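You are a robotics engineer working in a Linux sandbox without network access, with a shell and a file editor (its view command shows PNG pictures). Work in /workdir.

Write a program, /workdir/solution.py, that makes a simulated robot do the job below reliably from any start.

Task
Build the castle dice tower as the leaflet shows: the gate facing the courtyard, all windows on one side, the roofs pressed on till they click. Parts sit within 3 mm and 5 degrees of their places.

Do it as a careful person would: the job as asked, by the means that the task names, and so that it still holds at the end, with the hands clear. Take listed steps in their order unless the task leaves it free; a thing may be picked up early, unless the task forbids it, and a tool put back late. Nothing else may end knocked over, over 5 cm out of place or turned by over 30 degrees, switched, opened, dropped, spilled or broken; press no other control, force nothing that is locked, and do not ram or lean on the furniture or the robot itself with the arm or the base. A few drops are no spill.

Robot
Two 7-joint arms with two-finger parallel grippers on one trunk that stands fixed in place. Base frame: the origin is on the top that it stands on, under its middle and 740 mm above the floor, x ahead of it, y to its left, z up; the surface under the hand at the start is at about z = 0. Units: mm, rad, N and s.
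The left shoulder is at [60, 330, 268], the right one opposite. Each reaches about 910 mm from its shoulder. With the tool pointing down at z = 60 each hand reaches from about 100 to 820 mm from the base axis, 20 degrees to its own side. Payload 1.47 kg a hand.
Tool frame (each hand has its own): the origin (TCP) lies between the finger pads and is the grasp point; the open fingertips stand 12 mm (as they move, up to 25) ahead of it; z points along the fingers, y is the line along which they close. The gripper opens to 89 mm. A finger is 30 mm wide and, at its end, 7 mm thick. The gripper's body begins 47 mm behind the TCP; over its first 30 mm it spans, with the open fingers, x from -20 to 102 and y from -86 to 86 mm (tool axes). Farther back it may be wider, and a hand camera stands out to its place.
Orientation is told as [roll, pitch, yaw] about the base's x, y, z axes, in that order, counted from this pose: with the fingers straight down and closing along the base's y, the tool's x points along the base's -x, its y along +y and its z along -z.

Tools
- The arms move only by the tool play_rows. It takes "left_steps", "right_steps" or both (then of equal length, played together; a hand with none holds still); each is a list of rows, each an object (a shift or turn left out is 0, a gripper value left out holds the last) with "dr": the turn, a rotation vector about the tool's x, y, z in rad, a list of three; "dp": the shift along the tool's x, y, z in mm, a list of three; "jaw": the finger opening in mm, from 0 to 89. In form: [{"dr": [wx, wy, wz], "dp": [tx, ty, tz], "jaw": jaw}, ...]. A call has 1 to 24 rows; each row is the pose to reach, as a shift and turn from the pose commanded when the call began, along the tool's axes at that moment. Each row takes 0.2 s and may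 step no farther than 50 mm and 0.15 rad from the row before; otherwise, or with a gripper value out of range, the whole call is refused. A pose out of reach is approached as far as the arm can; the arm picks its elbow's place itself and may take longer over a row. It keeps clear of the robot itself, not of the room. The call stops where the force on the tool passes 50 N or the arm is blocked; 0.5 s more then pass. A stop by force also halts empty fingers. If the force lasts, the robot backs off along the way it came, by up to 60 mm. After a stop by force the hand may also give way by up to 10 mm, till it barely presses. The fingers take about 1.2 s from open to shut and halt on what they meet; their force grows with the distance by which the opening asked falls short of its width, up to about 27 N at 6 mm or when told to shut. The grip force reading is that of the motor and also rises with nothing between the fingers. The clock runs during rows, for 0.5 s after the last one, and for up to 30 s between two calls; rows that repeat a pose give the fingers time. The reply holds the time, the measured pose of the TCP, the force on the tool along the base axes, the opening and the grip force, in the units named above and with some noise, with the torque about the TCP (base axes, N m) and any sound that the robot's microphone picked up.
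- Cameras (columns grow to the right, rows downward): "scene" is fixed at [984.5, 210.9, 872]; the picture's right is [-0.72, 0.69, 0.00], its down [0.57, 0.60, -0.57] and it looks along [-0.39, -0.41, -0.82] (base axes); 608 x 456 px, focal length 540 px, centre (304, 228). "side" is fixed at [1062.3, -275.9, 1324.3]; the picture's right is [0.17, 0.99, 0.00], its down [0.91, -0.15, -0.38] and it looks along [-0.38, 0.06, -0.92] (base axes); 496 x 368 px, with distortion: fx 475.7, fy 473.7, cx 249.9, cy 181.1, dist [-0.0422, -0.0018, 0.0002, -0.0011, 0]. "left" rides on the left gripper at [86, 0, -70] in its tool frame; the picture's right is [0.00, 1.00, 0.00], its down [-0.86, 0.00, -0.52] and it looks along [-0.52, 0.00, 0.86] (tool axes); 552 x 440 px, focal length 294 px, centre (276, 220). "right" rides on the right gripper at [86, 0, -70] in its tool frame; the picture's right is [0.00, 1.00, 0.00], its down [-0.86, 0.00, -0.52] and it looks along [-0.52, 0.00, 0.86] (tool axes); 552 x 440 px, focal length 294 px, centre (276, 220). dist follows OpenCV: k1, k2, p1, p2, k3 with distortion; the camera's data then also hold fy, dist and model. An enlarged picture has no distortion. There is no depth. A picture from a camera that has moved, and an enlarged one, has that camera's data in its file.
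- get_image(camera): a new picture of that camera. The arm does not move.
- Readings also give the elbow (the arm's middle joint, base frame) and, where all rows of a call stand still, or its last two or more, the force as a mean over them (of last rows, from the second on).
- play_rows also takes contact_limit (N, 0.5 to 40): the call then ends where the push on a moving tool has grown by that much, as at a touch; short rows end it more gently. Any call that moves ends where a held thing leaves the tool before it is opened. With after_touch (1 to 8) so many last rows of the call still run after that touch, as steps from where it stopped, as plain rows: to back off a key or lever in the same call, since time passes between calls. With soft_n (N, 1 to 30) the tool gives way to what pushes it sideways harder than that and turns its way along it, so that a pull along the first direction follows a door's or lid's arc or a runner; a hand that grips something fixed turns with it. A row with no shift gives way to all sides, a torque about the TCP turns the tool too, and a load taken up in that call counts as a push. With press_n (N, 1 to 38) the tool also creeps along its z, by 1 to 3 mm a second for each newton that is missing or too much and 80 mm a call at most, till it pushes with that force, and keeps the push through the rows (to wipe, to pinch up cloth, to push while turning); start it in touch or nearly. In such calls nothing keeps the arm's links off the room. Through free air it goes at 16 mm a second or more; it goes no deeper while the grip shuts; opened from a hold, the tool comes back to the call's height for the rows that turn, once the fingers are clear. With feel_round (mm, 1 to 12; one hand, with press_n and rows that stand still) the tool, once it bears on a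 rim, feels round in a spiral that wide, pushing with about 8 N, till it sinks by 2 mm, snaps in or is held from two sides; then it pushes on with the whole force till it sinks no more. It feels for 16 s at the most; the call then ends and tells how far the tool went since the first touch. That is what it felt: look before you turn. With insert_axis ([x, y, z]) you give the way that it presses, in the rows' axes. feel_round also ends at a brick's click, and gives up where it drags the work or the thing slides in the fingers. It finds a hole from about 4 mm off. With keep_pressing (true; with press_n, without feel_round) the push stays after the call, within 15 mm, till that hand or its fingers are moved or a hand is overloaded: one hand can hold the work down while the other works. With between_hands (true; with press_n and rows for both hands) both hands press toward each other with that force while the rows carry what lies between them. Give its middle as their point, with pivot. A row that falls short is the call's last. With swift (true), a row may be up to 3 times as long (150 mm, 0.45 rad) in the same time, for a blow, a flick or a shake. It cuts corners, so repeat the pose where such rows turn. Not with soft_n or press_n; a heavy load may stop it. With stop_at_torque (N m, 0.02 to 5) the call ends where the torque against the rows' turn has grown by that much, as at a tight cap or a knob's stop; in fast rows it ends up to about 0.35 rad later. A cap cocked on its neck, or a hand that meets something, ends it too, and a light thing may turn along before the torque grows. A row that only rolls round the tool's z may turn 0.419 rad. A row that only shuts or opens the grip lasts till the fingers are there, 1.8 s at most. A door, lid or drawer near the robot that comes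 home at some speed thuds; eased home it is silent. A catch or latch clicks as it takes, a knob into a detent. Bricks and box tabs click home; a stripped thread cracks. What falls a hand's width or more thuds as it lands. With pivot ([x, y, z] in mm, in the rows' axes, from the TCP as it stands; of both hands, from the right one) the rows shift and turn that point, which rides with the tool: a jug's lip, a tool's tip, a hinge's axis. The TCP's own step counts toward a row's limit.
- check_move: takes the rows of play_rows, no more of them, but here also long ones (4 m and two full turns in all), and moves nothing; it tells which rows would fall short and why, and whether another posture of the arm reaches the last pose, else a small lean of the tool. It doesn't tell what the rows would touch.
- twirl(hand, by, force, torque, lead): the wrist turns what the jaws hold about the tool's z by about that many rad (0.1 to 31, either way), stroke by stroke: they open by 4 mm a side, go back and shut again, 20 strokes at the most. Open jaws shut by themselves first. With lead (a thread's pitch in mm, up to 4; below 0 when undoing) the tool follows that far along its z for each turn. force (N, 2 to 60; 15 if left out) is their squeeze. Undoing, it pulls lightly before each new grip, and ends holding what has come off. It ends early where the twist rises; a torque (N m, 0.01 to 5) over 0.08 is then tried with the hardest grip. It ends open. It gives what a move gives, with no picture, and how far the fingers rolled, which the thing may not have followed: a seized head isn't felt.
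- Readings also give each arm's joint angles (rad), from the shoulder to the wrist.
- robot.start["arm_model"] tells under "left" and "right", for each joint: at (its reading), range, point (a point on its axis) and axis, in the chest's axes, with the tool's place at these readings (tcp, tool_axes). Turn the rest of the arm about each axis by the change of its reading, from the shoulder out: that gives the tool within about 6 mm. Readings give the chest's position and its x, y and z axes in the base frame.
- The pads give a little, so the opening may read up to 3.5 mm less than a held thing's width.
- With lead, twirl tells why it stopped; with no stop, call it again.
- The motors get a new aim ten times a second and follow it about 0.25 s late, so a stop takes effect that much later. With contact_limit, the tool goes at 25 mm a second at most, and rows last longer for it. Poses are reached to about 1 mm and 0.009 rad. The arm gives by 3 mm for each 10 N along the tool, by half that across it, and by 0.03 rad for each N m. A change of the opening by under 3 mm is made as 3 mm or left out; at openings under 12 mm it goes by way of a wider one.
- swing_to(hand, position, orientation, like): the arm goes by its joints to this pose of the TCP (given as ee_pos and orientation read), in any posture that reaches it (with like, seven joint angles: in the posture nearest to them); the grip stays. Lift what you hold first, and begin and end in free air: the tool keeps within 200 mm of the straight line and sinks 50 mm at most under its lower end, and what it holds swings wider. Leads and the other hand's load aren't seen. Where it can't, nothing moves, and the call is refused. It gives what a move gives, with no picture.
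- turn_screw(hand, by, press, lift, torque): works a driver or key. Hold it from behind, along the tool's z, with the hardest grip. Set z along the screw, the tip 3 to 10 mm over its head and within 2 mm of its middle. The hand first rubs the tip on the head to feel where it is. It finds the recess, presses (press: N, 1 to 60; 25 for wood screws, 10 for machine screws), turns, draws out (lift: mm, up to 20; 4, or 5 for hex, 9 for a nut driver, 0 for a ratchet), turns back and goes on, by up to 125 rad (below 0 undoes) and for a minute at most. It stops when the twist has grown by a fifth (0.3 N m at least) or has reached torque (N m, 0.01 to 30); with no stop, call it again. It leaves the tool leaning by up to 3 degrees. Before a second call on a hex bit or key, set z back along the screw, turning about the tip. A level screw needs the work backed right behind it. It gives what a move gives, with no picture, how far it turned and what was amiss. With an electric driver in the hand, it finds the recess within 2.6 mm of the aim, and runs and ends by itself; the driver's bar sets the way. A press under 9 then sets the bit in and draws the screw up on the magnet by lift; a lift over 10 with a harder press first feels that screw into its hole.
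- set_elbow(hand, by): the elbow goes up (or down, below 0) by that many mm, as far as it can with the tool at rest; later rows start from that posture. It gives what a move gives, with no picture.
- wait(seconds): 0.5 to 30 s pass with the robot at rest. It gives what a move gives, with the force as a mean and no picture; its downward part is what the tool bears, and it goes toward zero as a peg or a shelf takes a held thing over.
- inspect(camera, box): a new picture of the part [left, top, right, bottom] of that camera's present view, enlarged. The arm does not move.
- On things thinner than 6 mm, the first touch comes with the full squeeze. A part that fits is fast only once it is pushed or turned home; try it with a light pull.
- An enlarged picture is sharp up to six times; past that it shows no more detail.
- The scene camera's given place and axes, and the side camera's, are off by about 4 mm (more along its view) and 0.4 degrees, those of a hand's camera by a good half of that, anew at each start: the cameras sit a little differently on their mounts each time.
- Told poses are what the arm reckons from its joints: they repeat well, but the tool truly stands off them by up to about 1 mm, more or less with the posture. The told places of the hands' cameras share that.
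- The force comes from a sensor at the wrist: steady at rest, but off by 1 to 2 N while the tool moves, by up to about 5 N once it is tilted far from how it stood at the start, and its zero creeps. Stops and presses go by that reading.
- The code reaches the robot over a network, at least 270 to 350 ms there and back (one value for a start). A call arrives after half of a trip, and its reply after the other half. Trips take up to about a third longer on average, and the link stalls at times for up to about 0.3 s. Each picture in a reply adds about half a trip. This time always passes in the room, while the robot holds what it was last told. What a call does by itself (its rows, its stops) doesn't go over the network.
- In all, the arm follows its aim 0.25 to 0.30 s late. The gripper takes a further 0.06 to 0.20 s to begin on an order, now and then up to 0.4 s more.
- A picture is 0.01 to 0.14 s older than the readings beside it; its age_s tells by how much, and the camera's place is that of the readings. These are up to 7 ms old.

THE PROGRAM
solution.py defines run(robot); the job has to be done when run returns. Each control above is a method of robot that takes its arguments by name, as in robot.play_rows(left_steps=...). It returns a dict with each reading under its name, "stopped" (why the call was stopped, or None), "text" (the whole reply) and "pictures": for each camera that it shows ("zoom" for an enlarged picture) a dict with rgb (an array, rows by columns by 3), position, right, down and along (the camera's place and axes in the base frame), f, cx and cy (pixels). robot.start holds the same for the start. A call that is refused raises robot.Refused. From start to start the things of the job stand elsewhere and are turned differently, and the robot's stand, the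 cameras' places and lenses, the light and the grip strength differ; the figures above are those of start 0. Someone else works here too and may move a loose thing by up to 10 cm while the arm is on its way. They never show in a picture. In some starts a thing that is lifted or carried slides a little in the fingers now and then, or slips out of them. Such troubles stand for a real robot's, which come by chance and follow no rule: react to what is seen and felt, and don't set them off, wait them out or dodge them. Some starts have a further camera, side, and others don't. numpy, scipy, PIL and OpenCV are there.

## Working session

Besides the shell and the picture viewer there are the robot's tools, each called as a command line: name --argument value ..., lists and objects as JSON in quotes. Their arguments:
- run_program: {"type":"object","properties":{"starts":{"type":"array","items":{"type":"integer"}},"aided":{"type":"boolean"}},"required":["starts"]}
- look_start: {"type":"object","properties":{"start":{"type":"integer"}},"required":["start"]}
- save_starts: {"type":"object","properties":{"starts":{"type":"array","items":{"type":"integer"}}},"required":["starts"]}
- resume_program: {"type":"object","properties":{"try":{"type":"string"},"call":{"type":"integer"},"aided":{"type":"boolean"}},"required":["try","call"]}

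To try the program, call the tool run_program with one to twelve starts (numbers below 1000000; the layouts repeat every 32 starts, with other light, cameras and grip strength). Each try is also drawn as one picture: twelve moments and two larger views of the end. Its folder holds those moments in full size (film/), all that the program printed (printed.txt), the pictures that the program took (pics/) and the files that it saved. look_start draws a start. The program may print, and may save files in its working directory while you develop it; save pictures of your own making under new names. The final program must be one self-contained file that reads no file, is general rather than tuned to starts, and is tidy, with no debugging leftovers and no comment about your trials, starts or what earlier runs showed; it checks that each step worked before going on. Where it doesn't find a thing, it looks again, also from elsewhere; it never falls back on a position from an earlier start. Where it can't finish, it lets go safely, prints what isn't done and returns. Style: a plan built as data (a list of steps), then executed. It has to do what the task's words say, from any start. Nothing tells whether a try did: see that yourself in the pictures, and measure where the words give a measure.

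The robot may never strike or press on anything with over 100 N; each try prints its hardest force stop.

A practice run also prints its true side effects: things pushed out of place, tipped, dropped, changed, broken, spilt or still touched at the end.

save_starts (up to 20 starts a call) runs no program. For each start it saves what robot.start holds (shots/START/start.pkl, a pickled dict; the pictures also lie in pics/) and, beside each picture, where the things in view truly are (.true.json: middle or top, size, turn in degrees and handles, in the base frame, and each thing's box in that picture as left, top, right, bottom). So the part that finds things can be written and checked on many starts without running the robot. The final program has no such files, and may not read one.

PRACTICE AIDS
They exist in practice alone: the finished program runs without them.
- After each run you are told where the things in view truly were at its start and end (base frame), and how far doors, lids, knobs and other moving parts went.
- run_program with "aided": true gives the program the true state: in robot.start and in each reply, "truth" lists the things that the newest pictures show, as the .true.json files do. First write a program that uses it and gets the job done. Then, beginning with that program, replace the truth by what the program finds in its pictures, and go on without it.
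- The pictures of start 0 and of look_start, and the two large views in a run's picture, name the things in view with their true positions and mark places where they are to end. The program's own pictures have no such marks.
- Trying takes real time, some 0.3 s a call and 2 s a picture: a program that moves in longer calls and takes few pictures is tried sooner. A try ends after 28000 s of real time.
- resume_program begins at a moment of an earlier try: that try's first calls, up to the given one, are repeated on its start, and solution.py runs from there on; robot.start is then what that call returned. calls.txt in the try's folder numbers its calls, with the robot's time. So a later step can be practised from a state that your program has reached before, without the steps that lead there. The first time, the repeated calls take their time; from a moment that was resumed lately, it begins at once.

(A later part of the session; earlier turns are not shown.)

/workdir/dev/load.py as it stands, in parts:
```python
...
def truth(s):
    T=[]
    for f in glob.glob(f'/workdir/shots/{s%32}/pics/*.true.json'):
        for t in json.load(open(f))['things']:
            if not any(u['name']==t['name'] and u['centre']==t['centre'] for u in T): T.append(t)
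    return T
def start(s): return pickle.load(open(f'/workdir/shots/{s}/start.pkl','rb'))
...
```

```bash
cd /workdir && cat dev/load.py dev/kin.py dev/base.py; cat tmp/e2.py
```

```text
import glob,pickle,json,sys,time
G={}
def load(parts=None):
    src=''.join(open(f).read() for f in sorted(glob.glob('/workdir/src/*.py')) if parts is None or f.split('/')[-1][0] in parts)
    open('/workdir/tmp/_all.py','w').write(src)
    sys.path.insert(0,'/workdir/tmp')
    import importlib; return importlib.import_module('_all')
def truth(s):
    T=[]
    for f in glob.glob(f'/workdir/shots/{s%32}/pics/*.true.json'):
        for t in json.load(open(f))['things']:
            if not any(u['name']==t['name'] and u['centre']==t['centre'] for u in T): T.append(t)
    return T
def start(s): return pickle.load(open(f'/workdir/shots/{s}/start.pkl','rb'))
def draw(view,items,im=None,gamma=.8):
    import cv2,numpy as np
    if im is None: im=(255*(view.rgb[...,::-1]/255.)**gamma).astype('u1').copy()
    for it in items:
        shape,pose=it[:2]; others=it[2] if len(it)>2 else ()
        _,px,_=view.edge_points(shape,pose,others)
        for u in px: cv2.circle(im,tuple(np.round(u*16).astype(int)),13,(0,255,0) if len(it)<4 else it[3],-1,cv2.LINE_AA,4)
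    return im
def sheet(ims,n,out,size=None):
    import cv2,numpy as np
    size=size or ims[0].shape[1::-1]
    ims=[cv2.resize(i,size,interpolation=cv2.INTER_AREA) for i in ims]
    while len(ims)%n: ims.append(ims[0]*0)
    cv2.imwrite(out,np.vstack([np.hstack(ims[i:i+n]) for i in range(0,len(ims),n)]))
class Chain:
    def __init__(self, model, chest):
        self.limits = np.array(model['range'], float)
        R, t, points, axes = np.eye(3), np.array(chest, float), [], []
        for p, a, q in zip(np.array(model['point']), np.array(model['axis']), model['at']):
            a = a / np.linalg.norm(a)
            points.append(R @ p + t); axes.append(R @ a)
            r = Rot.from_rotvec(-a * q).as_matrix()
            R, t = R @ r, R @ (p - r @ p) + t
        self.points, self.axes = np.array(points), np.array(axes)
        self.tcp = R @ model['tcp'] + t
        self.tool = Rot.from_matrix(R @ np.array(model['tool_axes']).T).as_matrix()
        self.K = np.array([np.cross(np.eye(3), a) for a in self.axes])
    def links(self, Q):
        Q = np.atleast_2d(Q)
        R, t, Rs, ts = np.eye(3), np.zeros(3), [], []
        for i in range(7):
            q = Q[:, i, None, None]
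            r = np.eye(3) + np.sin(q) * self.K[i] + (1 - np.cos(q)) * (self.K[i] @ self.K[i])
            t = (R @ (self.points[i] - r @ self.points[i])[..., None])[..., 0] + t
            R = R @ r
            Rs.append(R); ts.append(t)
        return np.stack(Rs, 1), np.stack(ts, 1)
    def fk(self, Q):
        R, t = self.links(Q)
        return R[:, 6] @ self.tcp + t[:, 6], R[:, 6] @ self.tool
    def ik(self, P, RR, j3=0.0):
        P = np.atleast_2d(P); RR = np.reshape(RR, (-1, 3, 3))
        d = P - 247 * RR[:, :, 2] - self.points[0]
        Q = np.tile([0, .4, j3, 1.7, 0, 1.04, 0.], (len(P), 1))
        Q[:, 0] = np.arctan2(d[:, 1], d[:, 0]) * self.axes[0, 2]
        rel = self.fk(Q)[1].transpose(0, 2, 1) @ RR
        Q[:, 6] = np.arctan2(rel[:, 1, 0] - rel[:, 0, 1], rel[:, 0, 0] + rel[:, 1, 1]) * self.axes[6, 2]
        free = [0, 1, 3, 4, 5, 6]
        for _ in range(25):
            R, t = self.links(Q)
            p = R[:, 6] @ self.tcp + t[:, 6]
            e = np.c_[P - p, 200 * Rot.from_matrix(RR @ (R[:, 6] @ self.tool).transpose(0, 2, 1)).as_rotvec()]
            a = np.einsum('nkij,kj->nki', R, self.axes)
            o = np.einsum('nkij,kj->nki', R, self.points) + t
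            J = np.concatenate([np.cross(a, p[:, None] - o), 200 * a], 2)[:, free]
            dq = np.linalg.solve(J @ J.transpose(0, 2, 1) + 25 * np.eye(6), J @ e[..., None])[..., 0]
            Q[:, free] += dq / np.maximum(1, np.abs(dq).max(1, keepdims=True) / .4)
        Q[:, 6] = (Q[:, 6] + np.pi) % (2 * np.pi) - np.pi
        return Q, np.linalg.norm(e, axis=1) < .5
import numpy as np, cv2, pickle
from scipy.spatial.transform import Rotation as Rot
DOWN=np.diag([-1.,1,-1])
def rz(a): return Rot.from_euler('z',a).as_matrix()
def pose(r,h):
    return np.array(r[h+'_ee_pos'],float), Rot.from_euler('xyz',r[h+'_orientation']).as_matrix()@DOWN
class A:
    def __init__(s,robot): s.robot=robot; s.r=robot.start; s.log=[]
    def go(s,h,p,R,jaw=None,step=40,**kw):
        p0,R0=pose(s.r,h)
        dp=R0.T@(np.array(p,float)-p0); dr=Rot.from_matrix(R0.T@R).as_rotvec()
        n=int(max(1,np.ceil(np.linalg.norm(dp)/step),np.ceil(np.linalg.norm(dr)/.14)))
        rows=[dict(dp=list(dp*(i+1)/n),dr=list(dr*(i+1)/n)) for i in range(n)]
        if jaw is not None:
            for r in rows: r['jaw']=jaw
        s.r=s.robot.play_rows(**{h+'_steps':rows},**kw)
        p1,R1=pose(s.r,h)
        print('go',h,np.round(p,1),'err',np.round(p1-p,2),np.round(Rot.from_matrix(R1@R.T).as_rotvec(),4),s.r['stopped'],list(s.r.get('pictures',{})),s.r['t'],s.r[h+'_joint angles'])
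        return s.r
    def pic(s,h,box=None):
        if box is None: r=s.robot.get_image(camera=h); p=r['pictures'][h]
        else: r=s.robot.inspect(camera=h,box=box); p=r['pictures']['zoom']
        s.log.append(dict(pic=p,pose=pose(s.r,h) if h in('left','right') else None,h=h))
        return r
    def save(s): pickle.dump(s.log,open('log.pkl','wb'))
    def swing(s,h,p,R,j3=0.):
        ch=Chain(s.robot.start['arm_model'][h],s.robot.start['chest position'])
        Q,ok=ch.ik(np.array(p,float),R,j3)
        s.r=s.robot.swing_to(hand=h,position=list(map(float,p)),orientation=list(Rot.from_matrix(R@DOWN).as_euler('xyz')),like=list(Q[0]))
        p1,R1=pose(s.r,h)
        print('swing',h,np.round(p,1),ok,np.round(Q[0],2),'err',np.round(p1-p,2),np.round(Rot.from_matrix(R1@R.T).as_rotvec(),4),s.r['stopped'],s.r['t'],s.r[h+'_joint angles'])
    def view(s,h,C,yaw,tilt,d):
        R=rz(np.radians(yaw))@Rot.from_euler('y',np.radians(tilt)).as_matrix()@DOWN
        al=R@np.array([-.517,0,.856]); cam=np.array(C)-al*d
        s.swing(h,cam-R@np.array([86,0,-70.]),R)
    def zoom(s,h,X,half):
        p,R=pose(s.r,h) if h in('left','right') else (None,None)
        if p is None:
            c=s.robot.start['pictures'][h]; q=np.array([c['right'],c['down'],c['along']])@(np.array(X)-c['position']); f,cx,cy=c['f'],c['cx'],c['cy']
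        else:
            q=np.array([[0,1,0],[-.856,0,-.517],[-.517,0,.856]])@(R.T@(np.array(X)-p)-[86,0,-70]); f,cx,cy=294.1,276,220
        u,v,w=f*q[0]/q[2]+cx,f*q[1]/q[2]+cy,f*half/q[2]
        s.pic(h,[int(max(0,u-w)),int(max(0,v-w)),int(min(2*cx,u+w)),int(min(2*cy,v+w))])
        s.log[-1]['q']={k:s.r[k+'_joint angles'] for k in('left','right')}
        s.log[-1]['X']=X
def H(h): return rz(np.radians(h))@np.diag([1.,-1,-1])
def tip(o): return 12+np.sqrt(55**2-(o/2-9)**2)-42.04
def run(robot):
    a=A(robot); h='right'
    def look():
        r=robot.get_image(camera='side'); return r['truth']
    T=robot.start['truth']
    g=lambda n,T=T:[t for t in T if n in t['name']]
    def say(tag,ref,R0):
        r=a.r; p,R=pose(r,h)
        extra=[l for l in r['text'].split('\n') if not l.startswith(('left_','right_','chest','t:','right joints','left joints'))]
        print('  ',tag,'t',r['t'],'d',np.round(p-ref,2),'rot',np.round(np.degrees(Rot.from_matrix(R@R0.T).as_rotvec()),2),'F',r[h+'_wrist_force'],r.get(h+'_mean force'),'M',r[h+'_moment'],r[h+'_opening'],extra)
    def rows(p,R,n,hold=2,rnd=True):
        p0,R0=pose(a.r,h)
        dp=R0.T@(np.array(p,float)-p0); dr=Rot.from_matrix(R0.T@R).as_rotvec()
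        if rnd: dp=np.round(dp); q=np.radians(.5); dr=np.round(dr/q)*q
        return [dict(dp=list(dp*min(1,(i+1)/n)),dr=list(dr*min(1,(i+1)/n))) for i in range(n+hold)]
    def play(rr,**kw): a.r=robot.play_rows(**{h+'_steps':rr},**kw)
    def go(p,R,jaw=None,**kw):
        p0,R0=pose(a.r,h)
        n=int(max(1,np.ceil(np.linalg.norm(p-p0)/35),np.ceil(Rot.from_matrix(R0.T@R).magnitude()/.14)))
        rr=rows(p,R,n)
        if jaw is not None: rr[0]['jaw']=jaw
        play(rr,**kw)
    def move(name,src,hs,width,height,depth,host,xy,dh,zrim,tilt,half,off=(0,0),delta=2.,zt=0):
        print('=====',name)
        src=np.array(src[:2]+[0.]); z=4+height-depth+tip(width); L=z-4
        a.swing(h,src+[0,0,z+60],H(hs))
        go(src+[0,0,z+60],H(hs),jaw=min(89,width+18))
        go(src+[0,0,z],H(hs))
        play([dict(jaw=0)])
        go(src+[0,0,z+max(zrim,zt)+50],H(hs))
        TT=look(); c=g('courtyard',TT)[0]; cy=c['yaw']; C=np.array(c['centre'][:2]+[0])
        print('court',C,cy)
        dst=C+rz(np.radians(cy))@[xy[0],xy[1],0]+[off[0],off[1],zrim]
        R0=H(cy+dh); ref=dst+[0,0,L]
        Y=rz(np.radians(cy+dh))
        tl=Y@Rot.from_rotvec(np.radians([-tilt[1],tilt[0],0])).as_matrix()@Y.T   # leans toward +x,+y of Y
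        R1=tl@R0
        start=dst+tl@[0,0,L]-Y@[delta,delta,0]*(1 if any(tilt) else 0)
        a.swing(h,start+[0,0,45],R1)
        go(start+[0,0,8],R1); go(start+[0,0,8],R1); say('above',ref,R0)
        ref1=dst+tl@[0,0,L]
        play(rows(start+[0,0,-9],R1,16,0),contact_limit=2); say('touch',ref1,R0)
        if any(tilt):
            s=R1.T@Y@[2*delta,2*delta,0]; s[2]=0
            for k in range(4):
                play([dict(dp=[0,0,0])]*1+[dict(dp=list(np.round(s/4)))]*5,press_n=3); say('slide',ref1,R0)
                if (pose(a.r,h)[0]-ref1)[2]<-3: break
            p,R=pose(a.r,h)
            dr=Rot.from_matrix(R.T@R0).as_rotvec()
            play([dict(dr=list(dr*min(1,(i+1)/6))) for i in range(10)],press_n=4,pivot=[0,0,float(L)]); say('upright',ref,R0)
        elif 'roof' in name:
            play([dict(dp=[0,0,0])]*8,press_n=8); say('press8',ref,R0)
            play([dict(dp=[0,0,0])]*8,press_n=16); say('press16',ref,R0)
            play([dict(dp=[0,0,0])]*8,press_n=28); say('press28',ref,R0)
        else:
            play(rows(start+[0,0,-20],R1,16,0),contact_limit=3); say('deep',ref1,R0)
        play([dict(jaw=min(89,width+10))]); say('open',ref,R0)
        p,R=pose(a.r,h)
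        go(p+[0,0,70],R); say('up',ref+[0,0,70],R0)
    a.swing('left',[300,400,300],H(90))
    P=sorted(g('pillar'),key=lambda t:t['centre'][1])
    move('pillar',P[0]['centre'],0,20,44,14,0,(81,-36),-90,14,(4,4),9,(1,0))
    move('pillar',P[1]['centre'],0,20,44,14,0,(81,36),-90,14,(4,4),9,zt=20)
    L=sorted(g('long'),key=lambda t:t['centre'][0])
    move('long',L[0]['centre'],90,4.5,34,16,0,(19,-36),0,14,(1.5,4),0,zt=30)
    G=g('gatehouse')[0]
    move('gate',G['centre'],G['yaw']-90,56,60,18,0,(-64,0),-90,14,(2,2),0,zt=40)
    G=g('beige')[0]
    move('beige',G['centre'],G['yaw']-90,56,48,18,0,(-64,0),-90,68,(2,2),0)
    G=g('purple')[0]
    move('purple',G['centre'],G['yaw']-90,56,48,18,0,(-64,0),-90,110,(2,2),0)
    G=g('crown')[0]
    move('crown',G['centre'],G['yaw']-90,56,22,13,0,(-64,0),-90,152,(2,2),0)
    G=[t for t in g('roof') if t['tilt']==0 and t['centre'][1]<50][0]
    move('roof',G['centre'],0,21,26,24,0,(-64+22,22),-90,146+40,(0,0),0)
    G=g('red')[0]
    move('red',G['centre'],90,4.5,52,16,0,(81,-36),0,52,(0,0),0,zt=60)
    a.swing(h,[400,-500,350],H(0))
    a.zoom('scene',[556,-203,90],150)
```

View /workdir/start0/pics/000_scene.png

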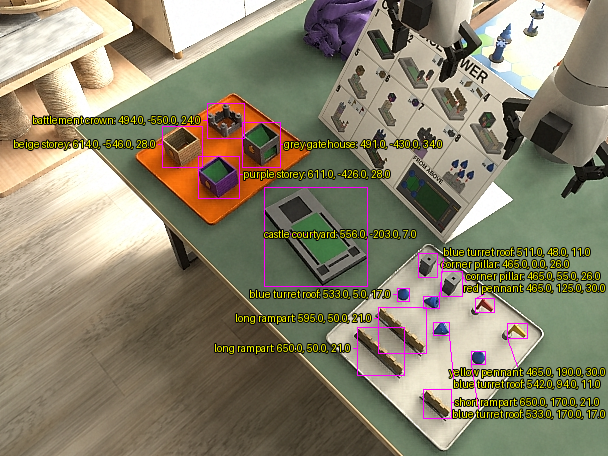

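```bash
cd /workdir && cat tmp/t2.py tmp/t1.py tmp/mm.py; ls runs/010_start0 runs/011_start0 runs/011_start0/pics runs/008_start2; python3 -c "
import sys; sys.path.insert(0,'dev')
from load import *
for t in truth(0): print(t)
s=start(0); print(s.keys()); print(s['arm_model']['left'])
"
```

```text
import sys; sys.path.insert(0,'dev')
from load import *
import numpy as np, cv2
from numpy.linalg import inv,norm
M=load('abc'); np.set_printoptions(precision=2,suppress=True,linewidth=200)
a=np.radians(31.15)
MOUNT=np.eye(4); MOUNT[:3,:3]=np.array([[0,1,0],[-np.cos(a),0,-np.sin(a)],[-np.sin(a),0,np.cos(a)]]).T; MOUNT[:3,3]=(86,0,-70.5)
d,X=pickle.load(open('tmp/fing.pkl','rb'))
ims=[];out={}
for s in range(32):
    st=start(s); V=[M.View(st['pictures']['scene'])]; row=[]
    for i,h in enumerate(('left','right')):
        c=M.calibrate(st['pictures'][h],st[h+'_opening'],MOUNT)
        row+=[round(c.quality,2),(M.to_vector(inv(c.pose)@MOUNT)-X[2*s+i])[:3]]
        tool=M.frame(st[h+'_ee_pos'],*st[h+'_orientation'][::-1])@M.DOWN
        V.append(M.View(st['pictures'][h],tool@c.pose))
    c=[t for t in truth(s) if 'court' in t['name']][0]
    t0=time.time(); f=M.find_leaflet(V,c['centre'])
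    print(s,*row,f.pose[:2,3],round(np.degrees(M.heading(f.pose))),round(f.quality,2),round(time.time()-t0,1))
    ims.append(draw(V[0],[(M.SHAPES['leaflet'],f.pose)])); out[s]=(f.pose,[v.pose for v in V])
sheet(ims,6,'tmp/a.png',(330,248)); pickle.dump(out,open('tmp/leaf.pkl','wb'))
import sys;sys.path.insert(0,'dev')
from load import *
M=load('abc');globals().update(vars(M))
ims=[];out={}
for s in range(32):
    v=View(start(s)['pictures']['scene']);t0=time.time();items=[];txt=f'{s:2d} {np.round(v.mat,2)}'
    c=[t for t in truth(s) if 'court' in t['name']][0]
    for n in('courtyard','orange tray','white tray','leaflet'):
        F=search(v,SHAPES[n],np.eye(4),lambda p:0<p[0]<850 and abs(p[1])<800,count=4)
        if not F: txt+=f' {n} NONE';continue
        f=F[0];items.append((SHAPES[n],f.pose));out[s,n]=f.pose
        alt=[g.quality for g in F if apart(g.pose,f.pose)>20 or abs(np.sin((heading(g.pose)-heading(f.pose))*max(1,SHAPES[n].turns)/2))>.1]
        txt+=f' |{n[:3]} {f.quality:.2f}/{max(alt+[0]):.2f} '
        txt+=str(np.round(f.pose[:2,3]-c['centre'][:2]).astype(int))+f'{(heading(f.pose)/DEG-c["yaw"]+180)%360-180:.0f}' if n=='courtyard' else str(np.round(f.pose[:2,3]).astype(int))+f'{heading(f.pose)/DEG:.0f}'
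    print(txt,f'{time.time()-t0:.1f}s');ims.append(draw(v,items))
sheet(ims,6,'tmp/a.png',(304,228));pickle.dump(out,open('tmp/fixed.pkl','wb'))
import sys,cv2,numpy as np
out=sys.argv[1]; n=int(sys.argv[2]); fs=sys.argv[3:]
ims=[cv2.imread(f) for f in fs]
h,w=ims[0].shape[:2]
ims=[cv2.resize(i,(w,h)) for i in ims]
for i,f in zip(ims,fs): cv2.putText(i,f.split('/')[-1][:-4],(5,20),0,.6,(0,0,255),2)
while len(ims)%n: ims.append(ims[0]*0)
cv2.imwrite(out,np.vstack([np.hstack(ims[i:i+n]) for i in range(0,len(ims),n)]))
runs/008_start2:
calls.txt
film
film.png
log.pkl
pics
printed.txt
solution.py

runs/010_start0:
calls.txt
film
film.png
pics
printed.txt
solution.py

runs/011_start0:
calls.txt
film
film.png
log.pkl
pics
printed.txt
solution.py

runs/011_start0/pics:
141_scene.json
141_scene.png
145_zoom.json
145_zoom.png
149_zoom.json
149_zoom.png
153_scene.json
153_scene.png
161_zoom.json
161_zoom.png
168_scene.json
168_scene.png
172_zoom.json
172_zoom.png
174_zoom.json
174_zoom.png
177_zoom.json
177_zoom.png
178_zoom.json
178_zoom.png
{'name': 'castle courtyard', 'centre': [556.0, -203.0, 7.0], 'size': [204.0, 104.0, 14.0], 'yaw': 81.0, 'tilt': 0, 'foot_top_z': [0.0, 14.0], 'box': [212, 175, 282, 208]}
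{'name': 'grey gatehouse', 'centre': [491.0, -430.0, 34.0], 'size': [56.0, 56.0, 60.0], 'yaw': 92.0, 'tilt': 0, 'foot_top_z': [4.0, 64.0], 'box': [155, 165, 180, 192]}
{'name': 'beige storey', 'centre': [614.0, -546.0, 28.0], 'size': [56.0, 56.0, 48.0], 'yaw': 92.0, 'tilt': 0, 'foot_top_z': [4.0, 52.0], 'box': [119, 212, 143, 238]}
{'name': 'purple storey', 'centre': [611.0, -426.0, 28.0], 'size': [56.0, 56.0, 48.0], 'yaw': 92.0, 'tilt': 0, 'foot_top_z': [4.0, 52.0], 'box': [161, 204, 184, 231]}
{'name': 'battlement crown', 'centre': [494.0, -550.0, 24.0], 'size': [60.0, 60.0, 40.0], 'yaw': 92.0, 'tilt': 0, 'foot_top_z': [4.0, 44.0], 'box': [116, 175, 139, 199]}
{'name': 'long rampart', 'centre': [650.0, 50.0, 21.0], 'size': [96.0, 5.0, 34.0], 'yaw': 90.0, 'tilt': 0, 'foot_top_z': [4.0, 38.0], 'box': [321, 201, 356, 211]}
{'name': 'long rampart', 'centre': [595.0, 50.0, 21.0], 'size': [96.0, 5.0, 34.0], 'yaw': 90.0, 'tilt': 0, 'foot_top_z': [4.0, 38.0], 'box': [317, 183, 351, 193]}
{'name': 'short rampart', 'centre': [650.0, 170.0, 21.0], 'size': [5.0, 46.0, 34.0], 'yaw': 180.0, 'tilt': 0, 'foot_top_z': [4.0, 38.0], 'box': [370, 196, 387, 202]}
{'name': 'corner pillar', 'centre': [465.0, 0.0, 26.0], 'size': [20.0, 20.0, 44.0], 'yaw': 90.0, 'tilt': 0, 'foot_top_z': [4.0, 48.0], 'box': [305, 145, 313, 157]}
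{'name': 'red pennant', 'centre': [465.0, 125.0, 30.0], 'size': [24.0, 5.0, 52.0], 'yaw': 90.0, 'tilt': 2, 'foot_top_z': [3.0, 56.0], 'box': [344, 141, 354, 147]}
{'name': 'corner pillar', 'centre': [465.0, 55.0, 26.0], 'size': [20.0, 20.0, 44.0], 'yaw': 90.0, 'tilt': 0, 'foot_top_z': [4.0, 48.0], 'box': [322, 142, 331, 155]}
{'name': 'yellow pennant', 'centre': [465.0, 190.0, 30.0], 'size': [24.0, 5.0, 52.0], 'yaw': 90.0, 'tilt': 2, 'foot_top_z': [3.0, 56.0], 'box': [365, 138, 374, 145]}
{'name': 'blue turret roof', 'centre': [533.0, 5.0, 17.0], 'size': [21.0, 21.0, 26.0], 'yaw': 90.0, 'tilt': 0, 'foot_top_z': [4.0, 30.0], 'box': [310, 170, 318, 177]}
{'name': 'blue turret roof', 'centre': [511.0, 48.0, 11.0], 'size': [21.0, 21.0, 26.0], 'yaw': -99.0, 'tilt': 117, 'foot_top_z': [-6.0, 28.0], 'box': [323, 160, 332, 167]}
{'name': 'blue turret roof', 'centre': [542.0, 94.0, 11.0], 'size': [21.0, 21.0, 26.0], 'yaw': -59.0, 'tilt': 117, 'foot_top_z': [-6.0, 28.0], 'box': [341, 166, 348, 175]}
{'name': 'blue turret roof', 'centre': [533.0, 170.0, 17.0], 'size': [21.0, 21.0, 26.0], 'yaw': 90.0, 'tilt': 0, 'foot_top_z': [4.0, 30.0], 'box': [363, 162, 370, 169]}
dict_keys(['stopped', 'text', 't', 'left_ee_pos', 'left_orientation', 'left_wrist_force', 'left_moment', 'left_opening', 'left_gripper_force', 'left_joint angles', 'left_elbow', 'right_ee_pos', 'right_orientation', 'right_wrist_force', 'right_moment', 'right_opening', 'right_gripper_force', 'right_joint angles', 'right_elbow', 'chest position', 'chest axes', 'pictures', 'arm_model'])
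{'at': [0.6929, -0.22934, -0.02635, 2.08375, -0.00646, 1.28631, -2.47296], 'range': [[-3.05433, 3.05433], [-2.02458, 2.05949], [-3.05433, 3.05433], [-0.05236, 3.15905], [-3.05433, 3.05433], [-1.65806, 3.10669], [-3.05433, 3.05433]], 'point': [[60.0, 330.0, 0.0], [60.0, 330.0, 0.0], [8.7, 372.5, 285.4], [49.0, 341.0, 297.3], [324.2, 124.0, 275.8], [324.2, 124.0, 275.8], [383.9, 76.8, 178.9]], 'axis': [[0.0, 0.0, -1.0], [0.6387, 0.7694, 0.0], [0.1749, -0.1452, -0.9738], [0.6188, 0.7856, -0.006], [-0.7531, 0.5954, 0.2799], [0.6202, 0.7844, 0.0002], [-0.0008, 0.0003, 1.0]], 'slides': [False, False, False, False, False, False, False], 'tcp': [384.0, 76.8, 29.1], 'tool_axes': [[-1.0, 0.0003, -0.0008], [0.0003, 1.0, -0.0003], [0.0008, -0.0003, -1.0]]}
```

```bash
cd /workdir && python3 tmp/mm.py tmp/m0.png 3 runs/011_start0/pics/1[4-7]*zoom.png && ls runs/006_start0/pics runs/008_start2/pics && cat runs/010_start0/printed.txt | cut -c1-220 | head -60
```

```text
runs/006_start0/pics:
000_left.json
000_left.png
000_right.json
000_right.png
000_scene.json
000_scene.png
000_side.json
000_side.png
003_right.json
003_right.png
007_right.json
007_right.png
008_zoom.json
008_zoom.png
009_zoom.json
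009_zoom.png
010_zoom.json
010_zoom.png
011_zoom.json
011_zoom.png
015_right.json
015_right.png
016_zoom.json
016_zoom.png
017_zoom.json
017_zoom.png
018_zoom.json
018_zoom.png
019_zoom.json
019_zoom.png
023_right.json
023_right.png
024_zoom.json
024_zoom.png
025_zoom.json
025_zoom.png
026_zoom.json
026_zoom.png
027_zoom.json
027_zoom.png
031_right.json
031_right.png
032_zoom.json
032_zoom.png
033_zoom.json
033_zoom.png
034_zoom.json
034_zoom.png
035_zoom.json
035_zoom.png
039_right.json
039_right.png
040_zoom.json
040_zoom.png
041_zoom.json
041_zoom.png
042_zoom.json
042_zoom.png
043_zoom.json
043_zoom.png
049_right.json
049_right.png
050_zoom.json
050_zoom.png
051_zoom.json
051_zoom.png
052_zoom.json
052_zoom.png
053_zoom.json
053_zoom.png
057_right.json
057_right.png
058_zoom.json
058_zoom.png
059_zoom.json
059_zoom.png
060_zoom.json
060_zoom.png
061_zoom.json
061_zoom.png

runs/008_start2/pics:
000_left.json
000_left.png
000_right.json
000_right.png
000_scene.json
000_scene.png
000_side.json
000_side.png
029_zoom.json
029_zoom.png
032_zoom.json
032_zoom.png
034_zoom.json
034_zoom.png
037_zoom.json
037_zoom.png
039_zoom.json
039_zoom.png
042_zoom.json
042_zoom.png
044_zoom.json
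044_zoom.png
047_zoom.json
047_zoom.png
051_zoom.json
051_zoom.png
053_zoom.json
053_zoom.png
056_zoom.json
056_zoom.png
058_zoom.json
058_zoom.png
061_zoom.json
061_zoom.png
063_zoom.json
063_zoom.png
066_zoom.json
066_zoom.png
068_zoom.json
068_zoom.png
071_zoom.json
071_zoom.png
073_zoom.json
073_zoom.png
076_zoom.json
076_zoom.png
swing left [300 400 300] [ True] [-0.28 -0.81  0.    2.49  0.    1.46  1.29] err [-0.1 -0.2  0.4] [-0.002   0.     -0.0032] None 5.2 [-0.278, -0.806, -0.005, 2.491, -0.002, 1.459, 1.288]
===== pillar
swing right [465.   0. 119.] [ True] [0.68 0.3  0.   1.99 0.   0.85 0.68] err [ 0.7  -0.1   0.25] [ 0.002  -0.004  -0.0016] None 9.8 [0.681, 0.3, 0.003, 1.986, -0.002, 0.85, 0.688]
court [ 556. -203.    0.] 81.0
swing right [ 607.3 -127.1  113.7] [ True] [ 0.36  0.57  0.    1.58 -0.03  1.09  0.54] err [ 0.88  0.11 -0.18] [-0.      0.0003 -0.0011] None 18.8 [0.361, 0.569, 0.003, 1.573, -0.031, 1.094, 0.536]
   above t 21.9 d [2.07 1.73 7.95] rot [-3.35  4.48  0.05] F [0.1, -0.2, -0.2] [0.1, -0.25, -0.11] M [0.03, 0.02, 0.0] 20.2 []
   touch t 25.7 d [-1.31 -1.65 -5.08] rot [-3.37  4.36  0.05] F [0.9, 0.1, 0.6] None M [0.0, -0.06, 0.0] 20.2 ["stopped in row 14 (right hand): the force on the tool changed by as much as was asked; the commanded pose no
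   slide t 27.8 d [-0.91 -1.35 -5.18] rot [-3.46  4.49  0.05] F [-0.4, -0.5, 2.4] [-1.05, -0.95, 3.49] M [-0.01, 0.03, -0.01] 20.2 []
   upright t 30.6 d [-0.43 -0.57 -6.05] rot [-0.17  0.03  0.03] F [0.2, -0.4, 3.0] [-0.29, -0.55, 3.85] M [-0.07, 0.07, 0.0] 20.2 []
   open t 31.9 d [-1.03 -0.47 -7.65] rot [-0.17  0.03  0.03] F [0.1, -0.1, -0.2] [0.07, -0.12, 0.56] M [0.01, 0.01, 0.0] 29.9 []
   up t 33.8 d [-1.03 -0.97 -7.65] rot [ 0.21  0.2  -0.03] F [-0.1, -0.1, -0.2] [-0.2, -0.19, 0.02] M [0.02, -0.01, 0.01] 29.9 []
===== pillar
swing right [465.  55. 119.] [ True] [0.76 0.41 0.   1.82 0.   0.91 0.76] err [-0.3   0.4   0.05] [0.     0.     0.0004] None 35.3 [0.745, 0.412, 0.017, 1.824, -0.01, 0.908, 0.768]
court [ 556. -203.    0.] 81.0
swing right [ 535.2 -115.8  113.7] [ True] [ 0.43  0.37  0.    1.88 -0.02  0.99  0.6 ] err [-0.01  1.34  0.02] [-0.0003 -0.0017  0.0039] None 44.9 [0.44, 0.37, -0.007, 1.883, -0.021, 0.984, 0.6]
   above t 48.9 d [2.59 1.67 7.75] rot [-3.35  4.47  0.16] F [0.2, -0.4, -0.3] [0.14, -0.16, -0.22] M [0.06, 0.03, 0.0] 20.2 []
   touch t 51.5 d [-1.5  -1.42  0.32] rot [-3.37  4.36  0.16] F [0.2, -0.3, -0.1] None M [0.04, -0.03, 0.0] 20.2 ["stopped in row 9 (right hand): the force on the tool changed by as much as was asked; the commanded pose 
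   slide t 53.6 d [-0.5  -0.22 -4.88] rot [-3.15  4.27  0.09] F [2.0, 1.8, 0.6] [1.75, 1.36, 0.21] M [0.1, -0.09, -0.03] 20.2 []
   upright t 56.6 d [-0.01 -0.03 -6.15] rot [0.08 0.16 0.09] F [1.0, 2.5, 4.2] [0.95, 1.96, 3.74] M [0.21, -0.11, 0.0] 20.2 []
   open t 58.6 d [-0.21 -0.33 -6.25] rot [ 0.28 -0.04  0.03] F [0.2, -0.1, -0.2] [0.28, 0.19, -0.06] M [0.01, 0.03, 0.0] 29.9 []
   up t 60.2 d [-0.81 -0.83 -8.75] rot [0.05 0.34 0.03] F [0.1, -0.1, -0.3] [-0.32, -0.08, -0.01] M [0.03, 0.01, 0.01] 29.9 []
===== long
swing right [595.   50.  106.5] [ True] [ 0.62  0.76  0.    1.29  0.    1.09 -0.95] err [0.5  0.2  0.36] [ 0.002   0.003  -0.0012] None 63.0 [0.593, 0.768, 0.033, 1.281, -0.023, 1.094, -0.941]
court [ 556. -203.    0.] 81.0
swing right [ 593.4 -190.6  101.4] [ True] [ 0.27  0.39  0.    1.93 -0.08  0.77 -1.09] err [ 0.17 -0.21  0.37] [-0.0032  0.0044  0.0007] None 72.5 [0.257, 0.387, 0.017, 1.929, -0.087, 0.778, -1.084]
   above t 75.6 d [-0.03 -0.63  7.86] rot [-2.29 -3.47  0.16] F [0.0, -0.2, 0.1] [0.0, -0.13, 0.07] M [0.03, 0.0, 0.01] 4.7 []
   touch t 77.9 d [ 2.23 -2.9   2.77] rot [-2.29 -3.47  0.05] F [0.1, -0.3, 0.7] None M [0.06, 0.01, 0.0] 4.7 ["stopped in row 7 (right hand): the force on the tool changed by as much as was asked; the commanded pose now
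   slide t 80.0 d [ 1.73 -1.6   2.37] rot [-2.1  -3.73 -0.07] F [0.7, -1.2, 2.4] [0.18, -1.4, 2.86] M [0.12, -0.01, -0.02] 4.7 []
   slide t 82.1 d [ 0.13 -0.1  -1.83] rot [-2.29 -3.46 -0.06] F [-1.2, -0.7, -0.1] [0.12, -0.6, 0.38] M [-0.01, 0.04, -0.03] 4.7 []
   slide t 84.2 d [-0.07 -0.1  -3.53] rot [-2.1  -3.72 -0.13] F [0.0, -2.3, 2.7] [-0.5, -2.06, 2.32] M [0.04, -0.04, -0.03] 5.0 []
   upright t 87.1 d [ 0.27 -0.13 -5.04] rot [0.24 0.08 0.05] F [-1.5, -2.1, 4.5] [-1.18, -1.95, 3.82] M [-0.02, 0.06, -0.03] 5.0 []
   open t 89.0 d [ 0.17 -0.13 -5.14] rot [ 0.23 -0.04  0.05] F [-0.2, -0.2, 0.0] [0.05, -0.45, 0.08] M [0.03, -0.02, 0.01] 14.8 []
   up t 90.7 d [ 0.27  0.97 -6.64] rot [ 0.23 -0.04  0.05] F [-0.1, -0.1, -0.2] [-0.3, -0.17, 0.23] M [0.01, -0.02, 0.0] 14.8 []
===== gate
swing right [ 491.  -430.   127.6] [ True] [-0.23  0.05  0.    2.29  0.    0.8  -0.26] err [ 0.4   0.6  -0.07] [ 0.0001 -0.002   0.0057] None 93.5 [-0.187, 0.051, -0.04, 2.293, 0.003, 0.798, -0.269]
court [ 556. -203.    0.] 81.0
swing right [ 546.2 -266.   122.5] [ True] [ 0.14  0.23  0.    2.07 -0.03  0.89  0.32] err [-0.04 -1.47 -0.3 ] [ 0.0016 -0.0022 -0.001 ] None 104.7 [0.119, 0.227, 0.019, 2.072, -0.035, 0.885, 0.318]
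   above t 108.7 d [ 0.61 -0.09  7.63] rot [-1.57  2.16 -0.06] F [-0.1, -0.1, -0.5] [-0.12, 0.0, -0.52] M [0.01, -0.01, 0.0] 56.2 []
   touch t 111.3 d [-1.23 -1.73  0.5 ] rot [-1.57  2.16 -0.06] F [0.2, -0.3, 0.4] None M [0.02, 0.0, 0.0] 56.2 ["stopped in row 9 (right hand): the force on the tool changed by as much as was asked; the commanded pose no
   slide t 113.4 d [-0.63 -0.33 -3.5 ] rot [-1.57  2.16 -0.06] F [0.1, 0.2, -0.3] [0.24, 0.13, -0.24] M [0.01, -0.01, 0.01] 56.2 []
   upright t 116.3 d [ 0.11 -0.49 -5.37] rot [-0.09 -0.22  0.03] F [-0.4, 1.2, 3.5] [-0.53, 1.14, 3.57] M [0.05, -0.07, -0.02] 56.2 []
   open t 118.1 d [-0.09 -0.59 -5.47] rot [-0.02 -0.11  0.03] F [-0.2, -0.1, 0.1] [-0.16, -0.05, 0.16] M [0.02, -0.03, 0.01] 65.9 []
   up t 119.8 d [-0.99 -0.89 -6.57] rot [-0.1   0.13  0.03] F [-0.2, 0.2, 0.1] [-0.44, -0.05, 0.3] M [-0.03, -0.03, 0.01] 65.9 []
===== beige
swing right [ 614.  -546.   115.6] [ True] [-0.37  0.53  0.    1.65  0.    0.96 -0.41] err [0.5  1.7  0.63] [-0.002  -0.0001 -0.0003] None 122.5 [-0.354, 0.527, -0.017, 1.649, 0.009, 0.963, -0.408]
court [ 556. -203.    0.] 81.0
swing right [ 545.8 -266.4  164.5] [ True] [ 0.14  0.17  0.    2.02 -0.03  1.    0.31] err [-0.26  0.48 -0.31] [0.0024 0.0028 0.001 ] None 133.4 [0.126, 0.168, 0.014, 2.016, -0.026, 1.004, 0.311]
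   above t 136.6 d [ 0.21 -0.49  8.73] rot [-1.53  2.45  0.06] F [-0.2, -0.3, -0.6] [-0.23, -0.1, -0.55] M [0.04, -0.03, 0.01] 56.2 []
   touch t 139.7 d [-1.25 -1.78 -0.01] rot [-1.41  2.43  0.06] F [0.5, 0.6, 0.8] None M [0.06, -0.07, 0.02] 56.2 ["stopped in row 11 (right hand): the force on the tool changed by as much as was asked; the commanded pose
   slide t 141.8 d [-0.65 -0.88 -3.61] rot [-1.37  2.36  0.  ] F [-0.3, 0.2, 1.8] [-0.01, 0.23, 0.65] M [0.05, -0.08, 0.01] 56.2 []
   upright t 144.8 d [-0.79 -0.49 -5.57] rot [-0.23  0.04  0.03] F [-1.2, 0.5, 4.8] [-0.32, 0.89, 3.82] M [0.15, 0.0, -0.01] 56.2 []
   open t 146.7 d [-0.99 -0.59 -5.67] rot [0.   0.   0.03] F [-0.1, 0.1, 0.1] [-0.03, 0.21, 0.22] M [-0.02, -0.01, 0.0] 65.9 []
   up t 148.4 d [-1.39 -0.69 -7.27] rot [-0.41 -0.05  0.03] F [-0.1, 0.1, -0.2] [-0.44, 0.1, 0.32] M [-0.02, -0.01, 0.01] 65.9 []
===== purple
swing right [ 611.  -426.   115.6] [ True] [-0.17  0.42  0.    1.82  0.    0.9  -0.21] err [ 0.5  -1.   -0.17] [ 0.0018  0.0051 -0.0023] None 150.1 [-0.166, 0.422, -0.009, 1.815, 0.007, 0.909, -0.211]
court [ 556. -203.    0.] 81.0
swing right [ 545.8 -266.4  206.5] [ True] [ 0.14  0.12  0.    1.95 -0.03  1.11  0.31] err [-0.06  0.68  0.69] [-0.0001  0.0001  0.0061] None 159.9 [0.063, 0.12, 0.082, 1.951, -0.037, 1.115, 0.312]
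   above t 163.0 d [0.71 0.81 7.83] rot [-1.55  2.28 -0.17] F [-0.2, 0.1, -0.6] [-0.17, 0.12, -0.58] M [-0.01, -0.03, 0.01] 56.2 []
   touch t 166.0 d [-1.35 -1.58 -0.31] rot [-1.55  2.28 -0.17] F [0.2, 0.4, -0.1] None M [-0.02, -0.07, 0.01] 56.2 ["stopped in row 11 (right hand): the force on the tool changed by as much as was asked; the commanded po
   slide t 168.1 d [-0.25 -0.98 -3.81] rot [-1.47  2.04 -0.23] F [-0.4, -0.2, 2.8] [-0.26, -0.17, 1.6] M [0.08, -0.11, 0.01] 56.2 []
```

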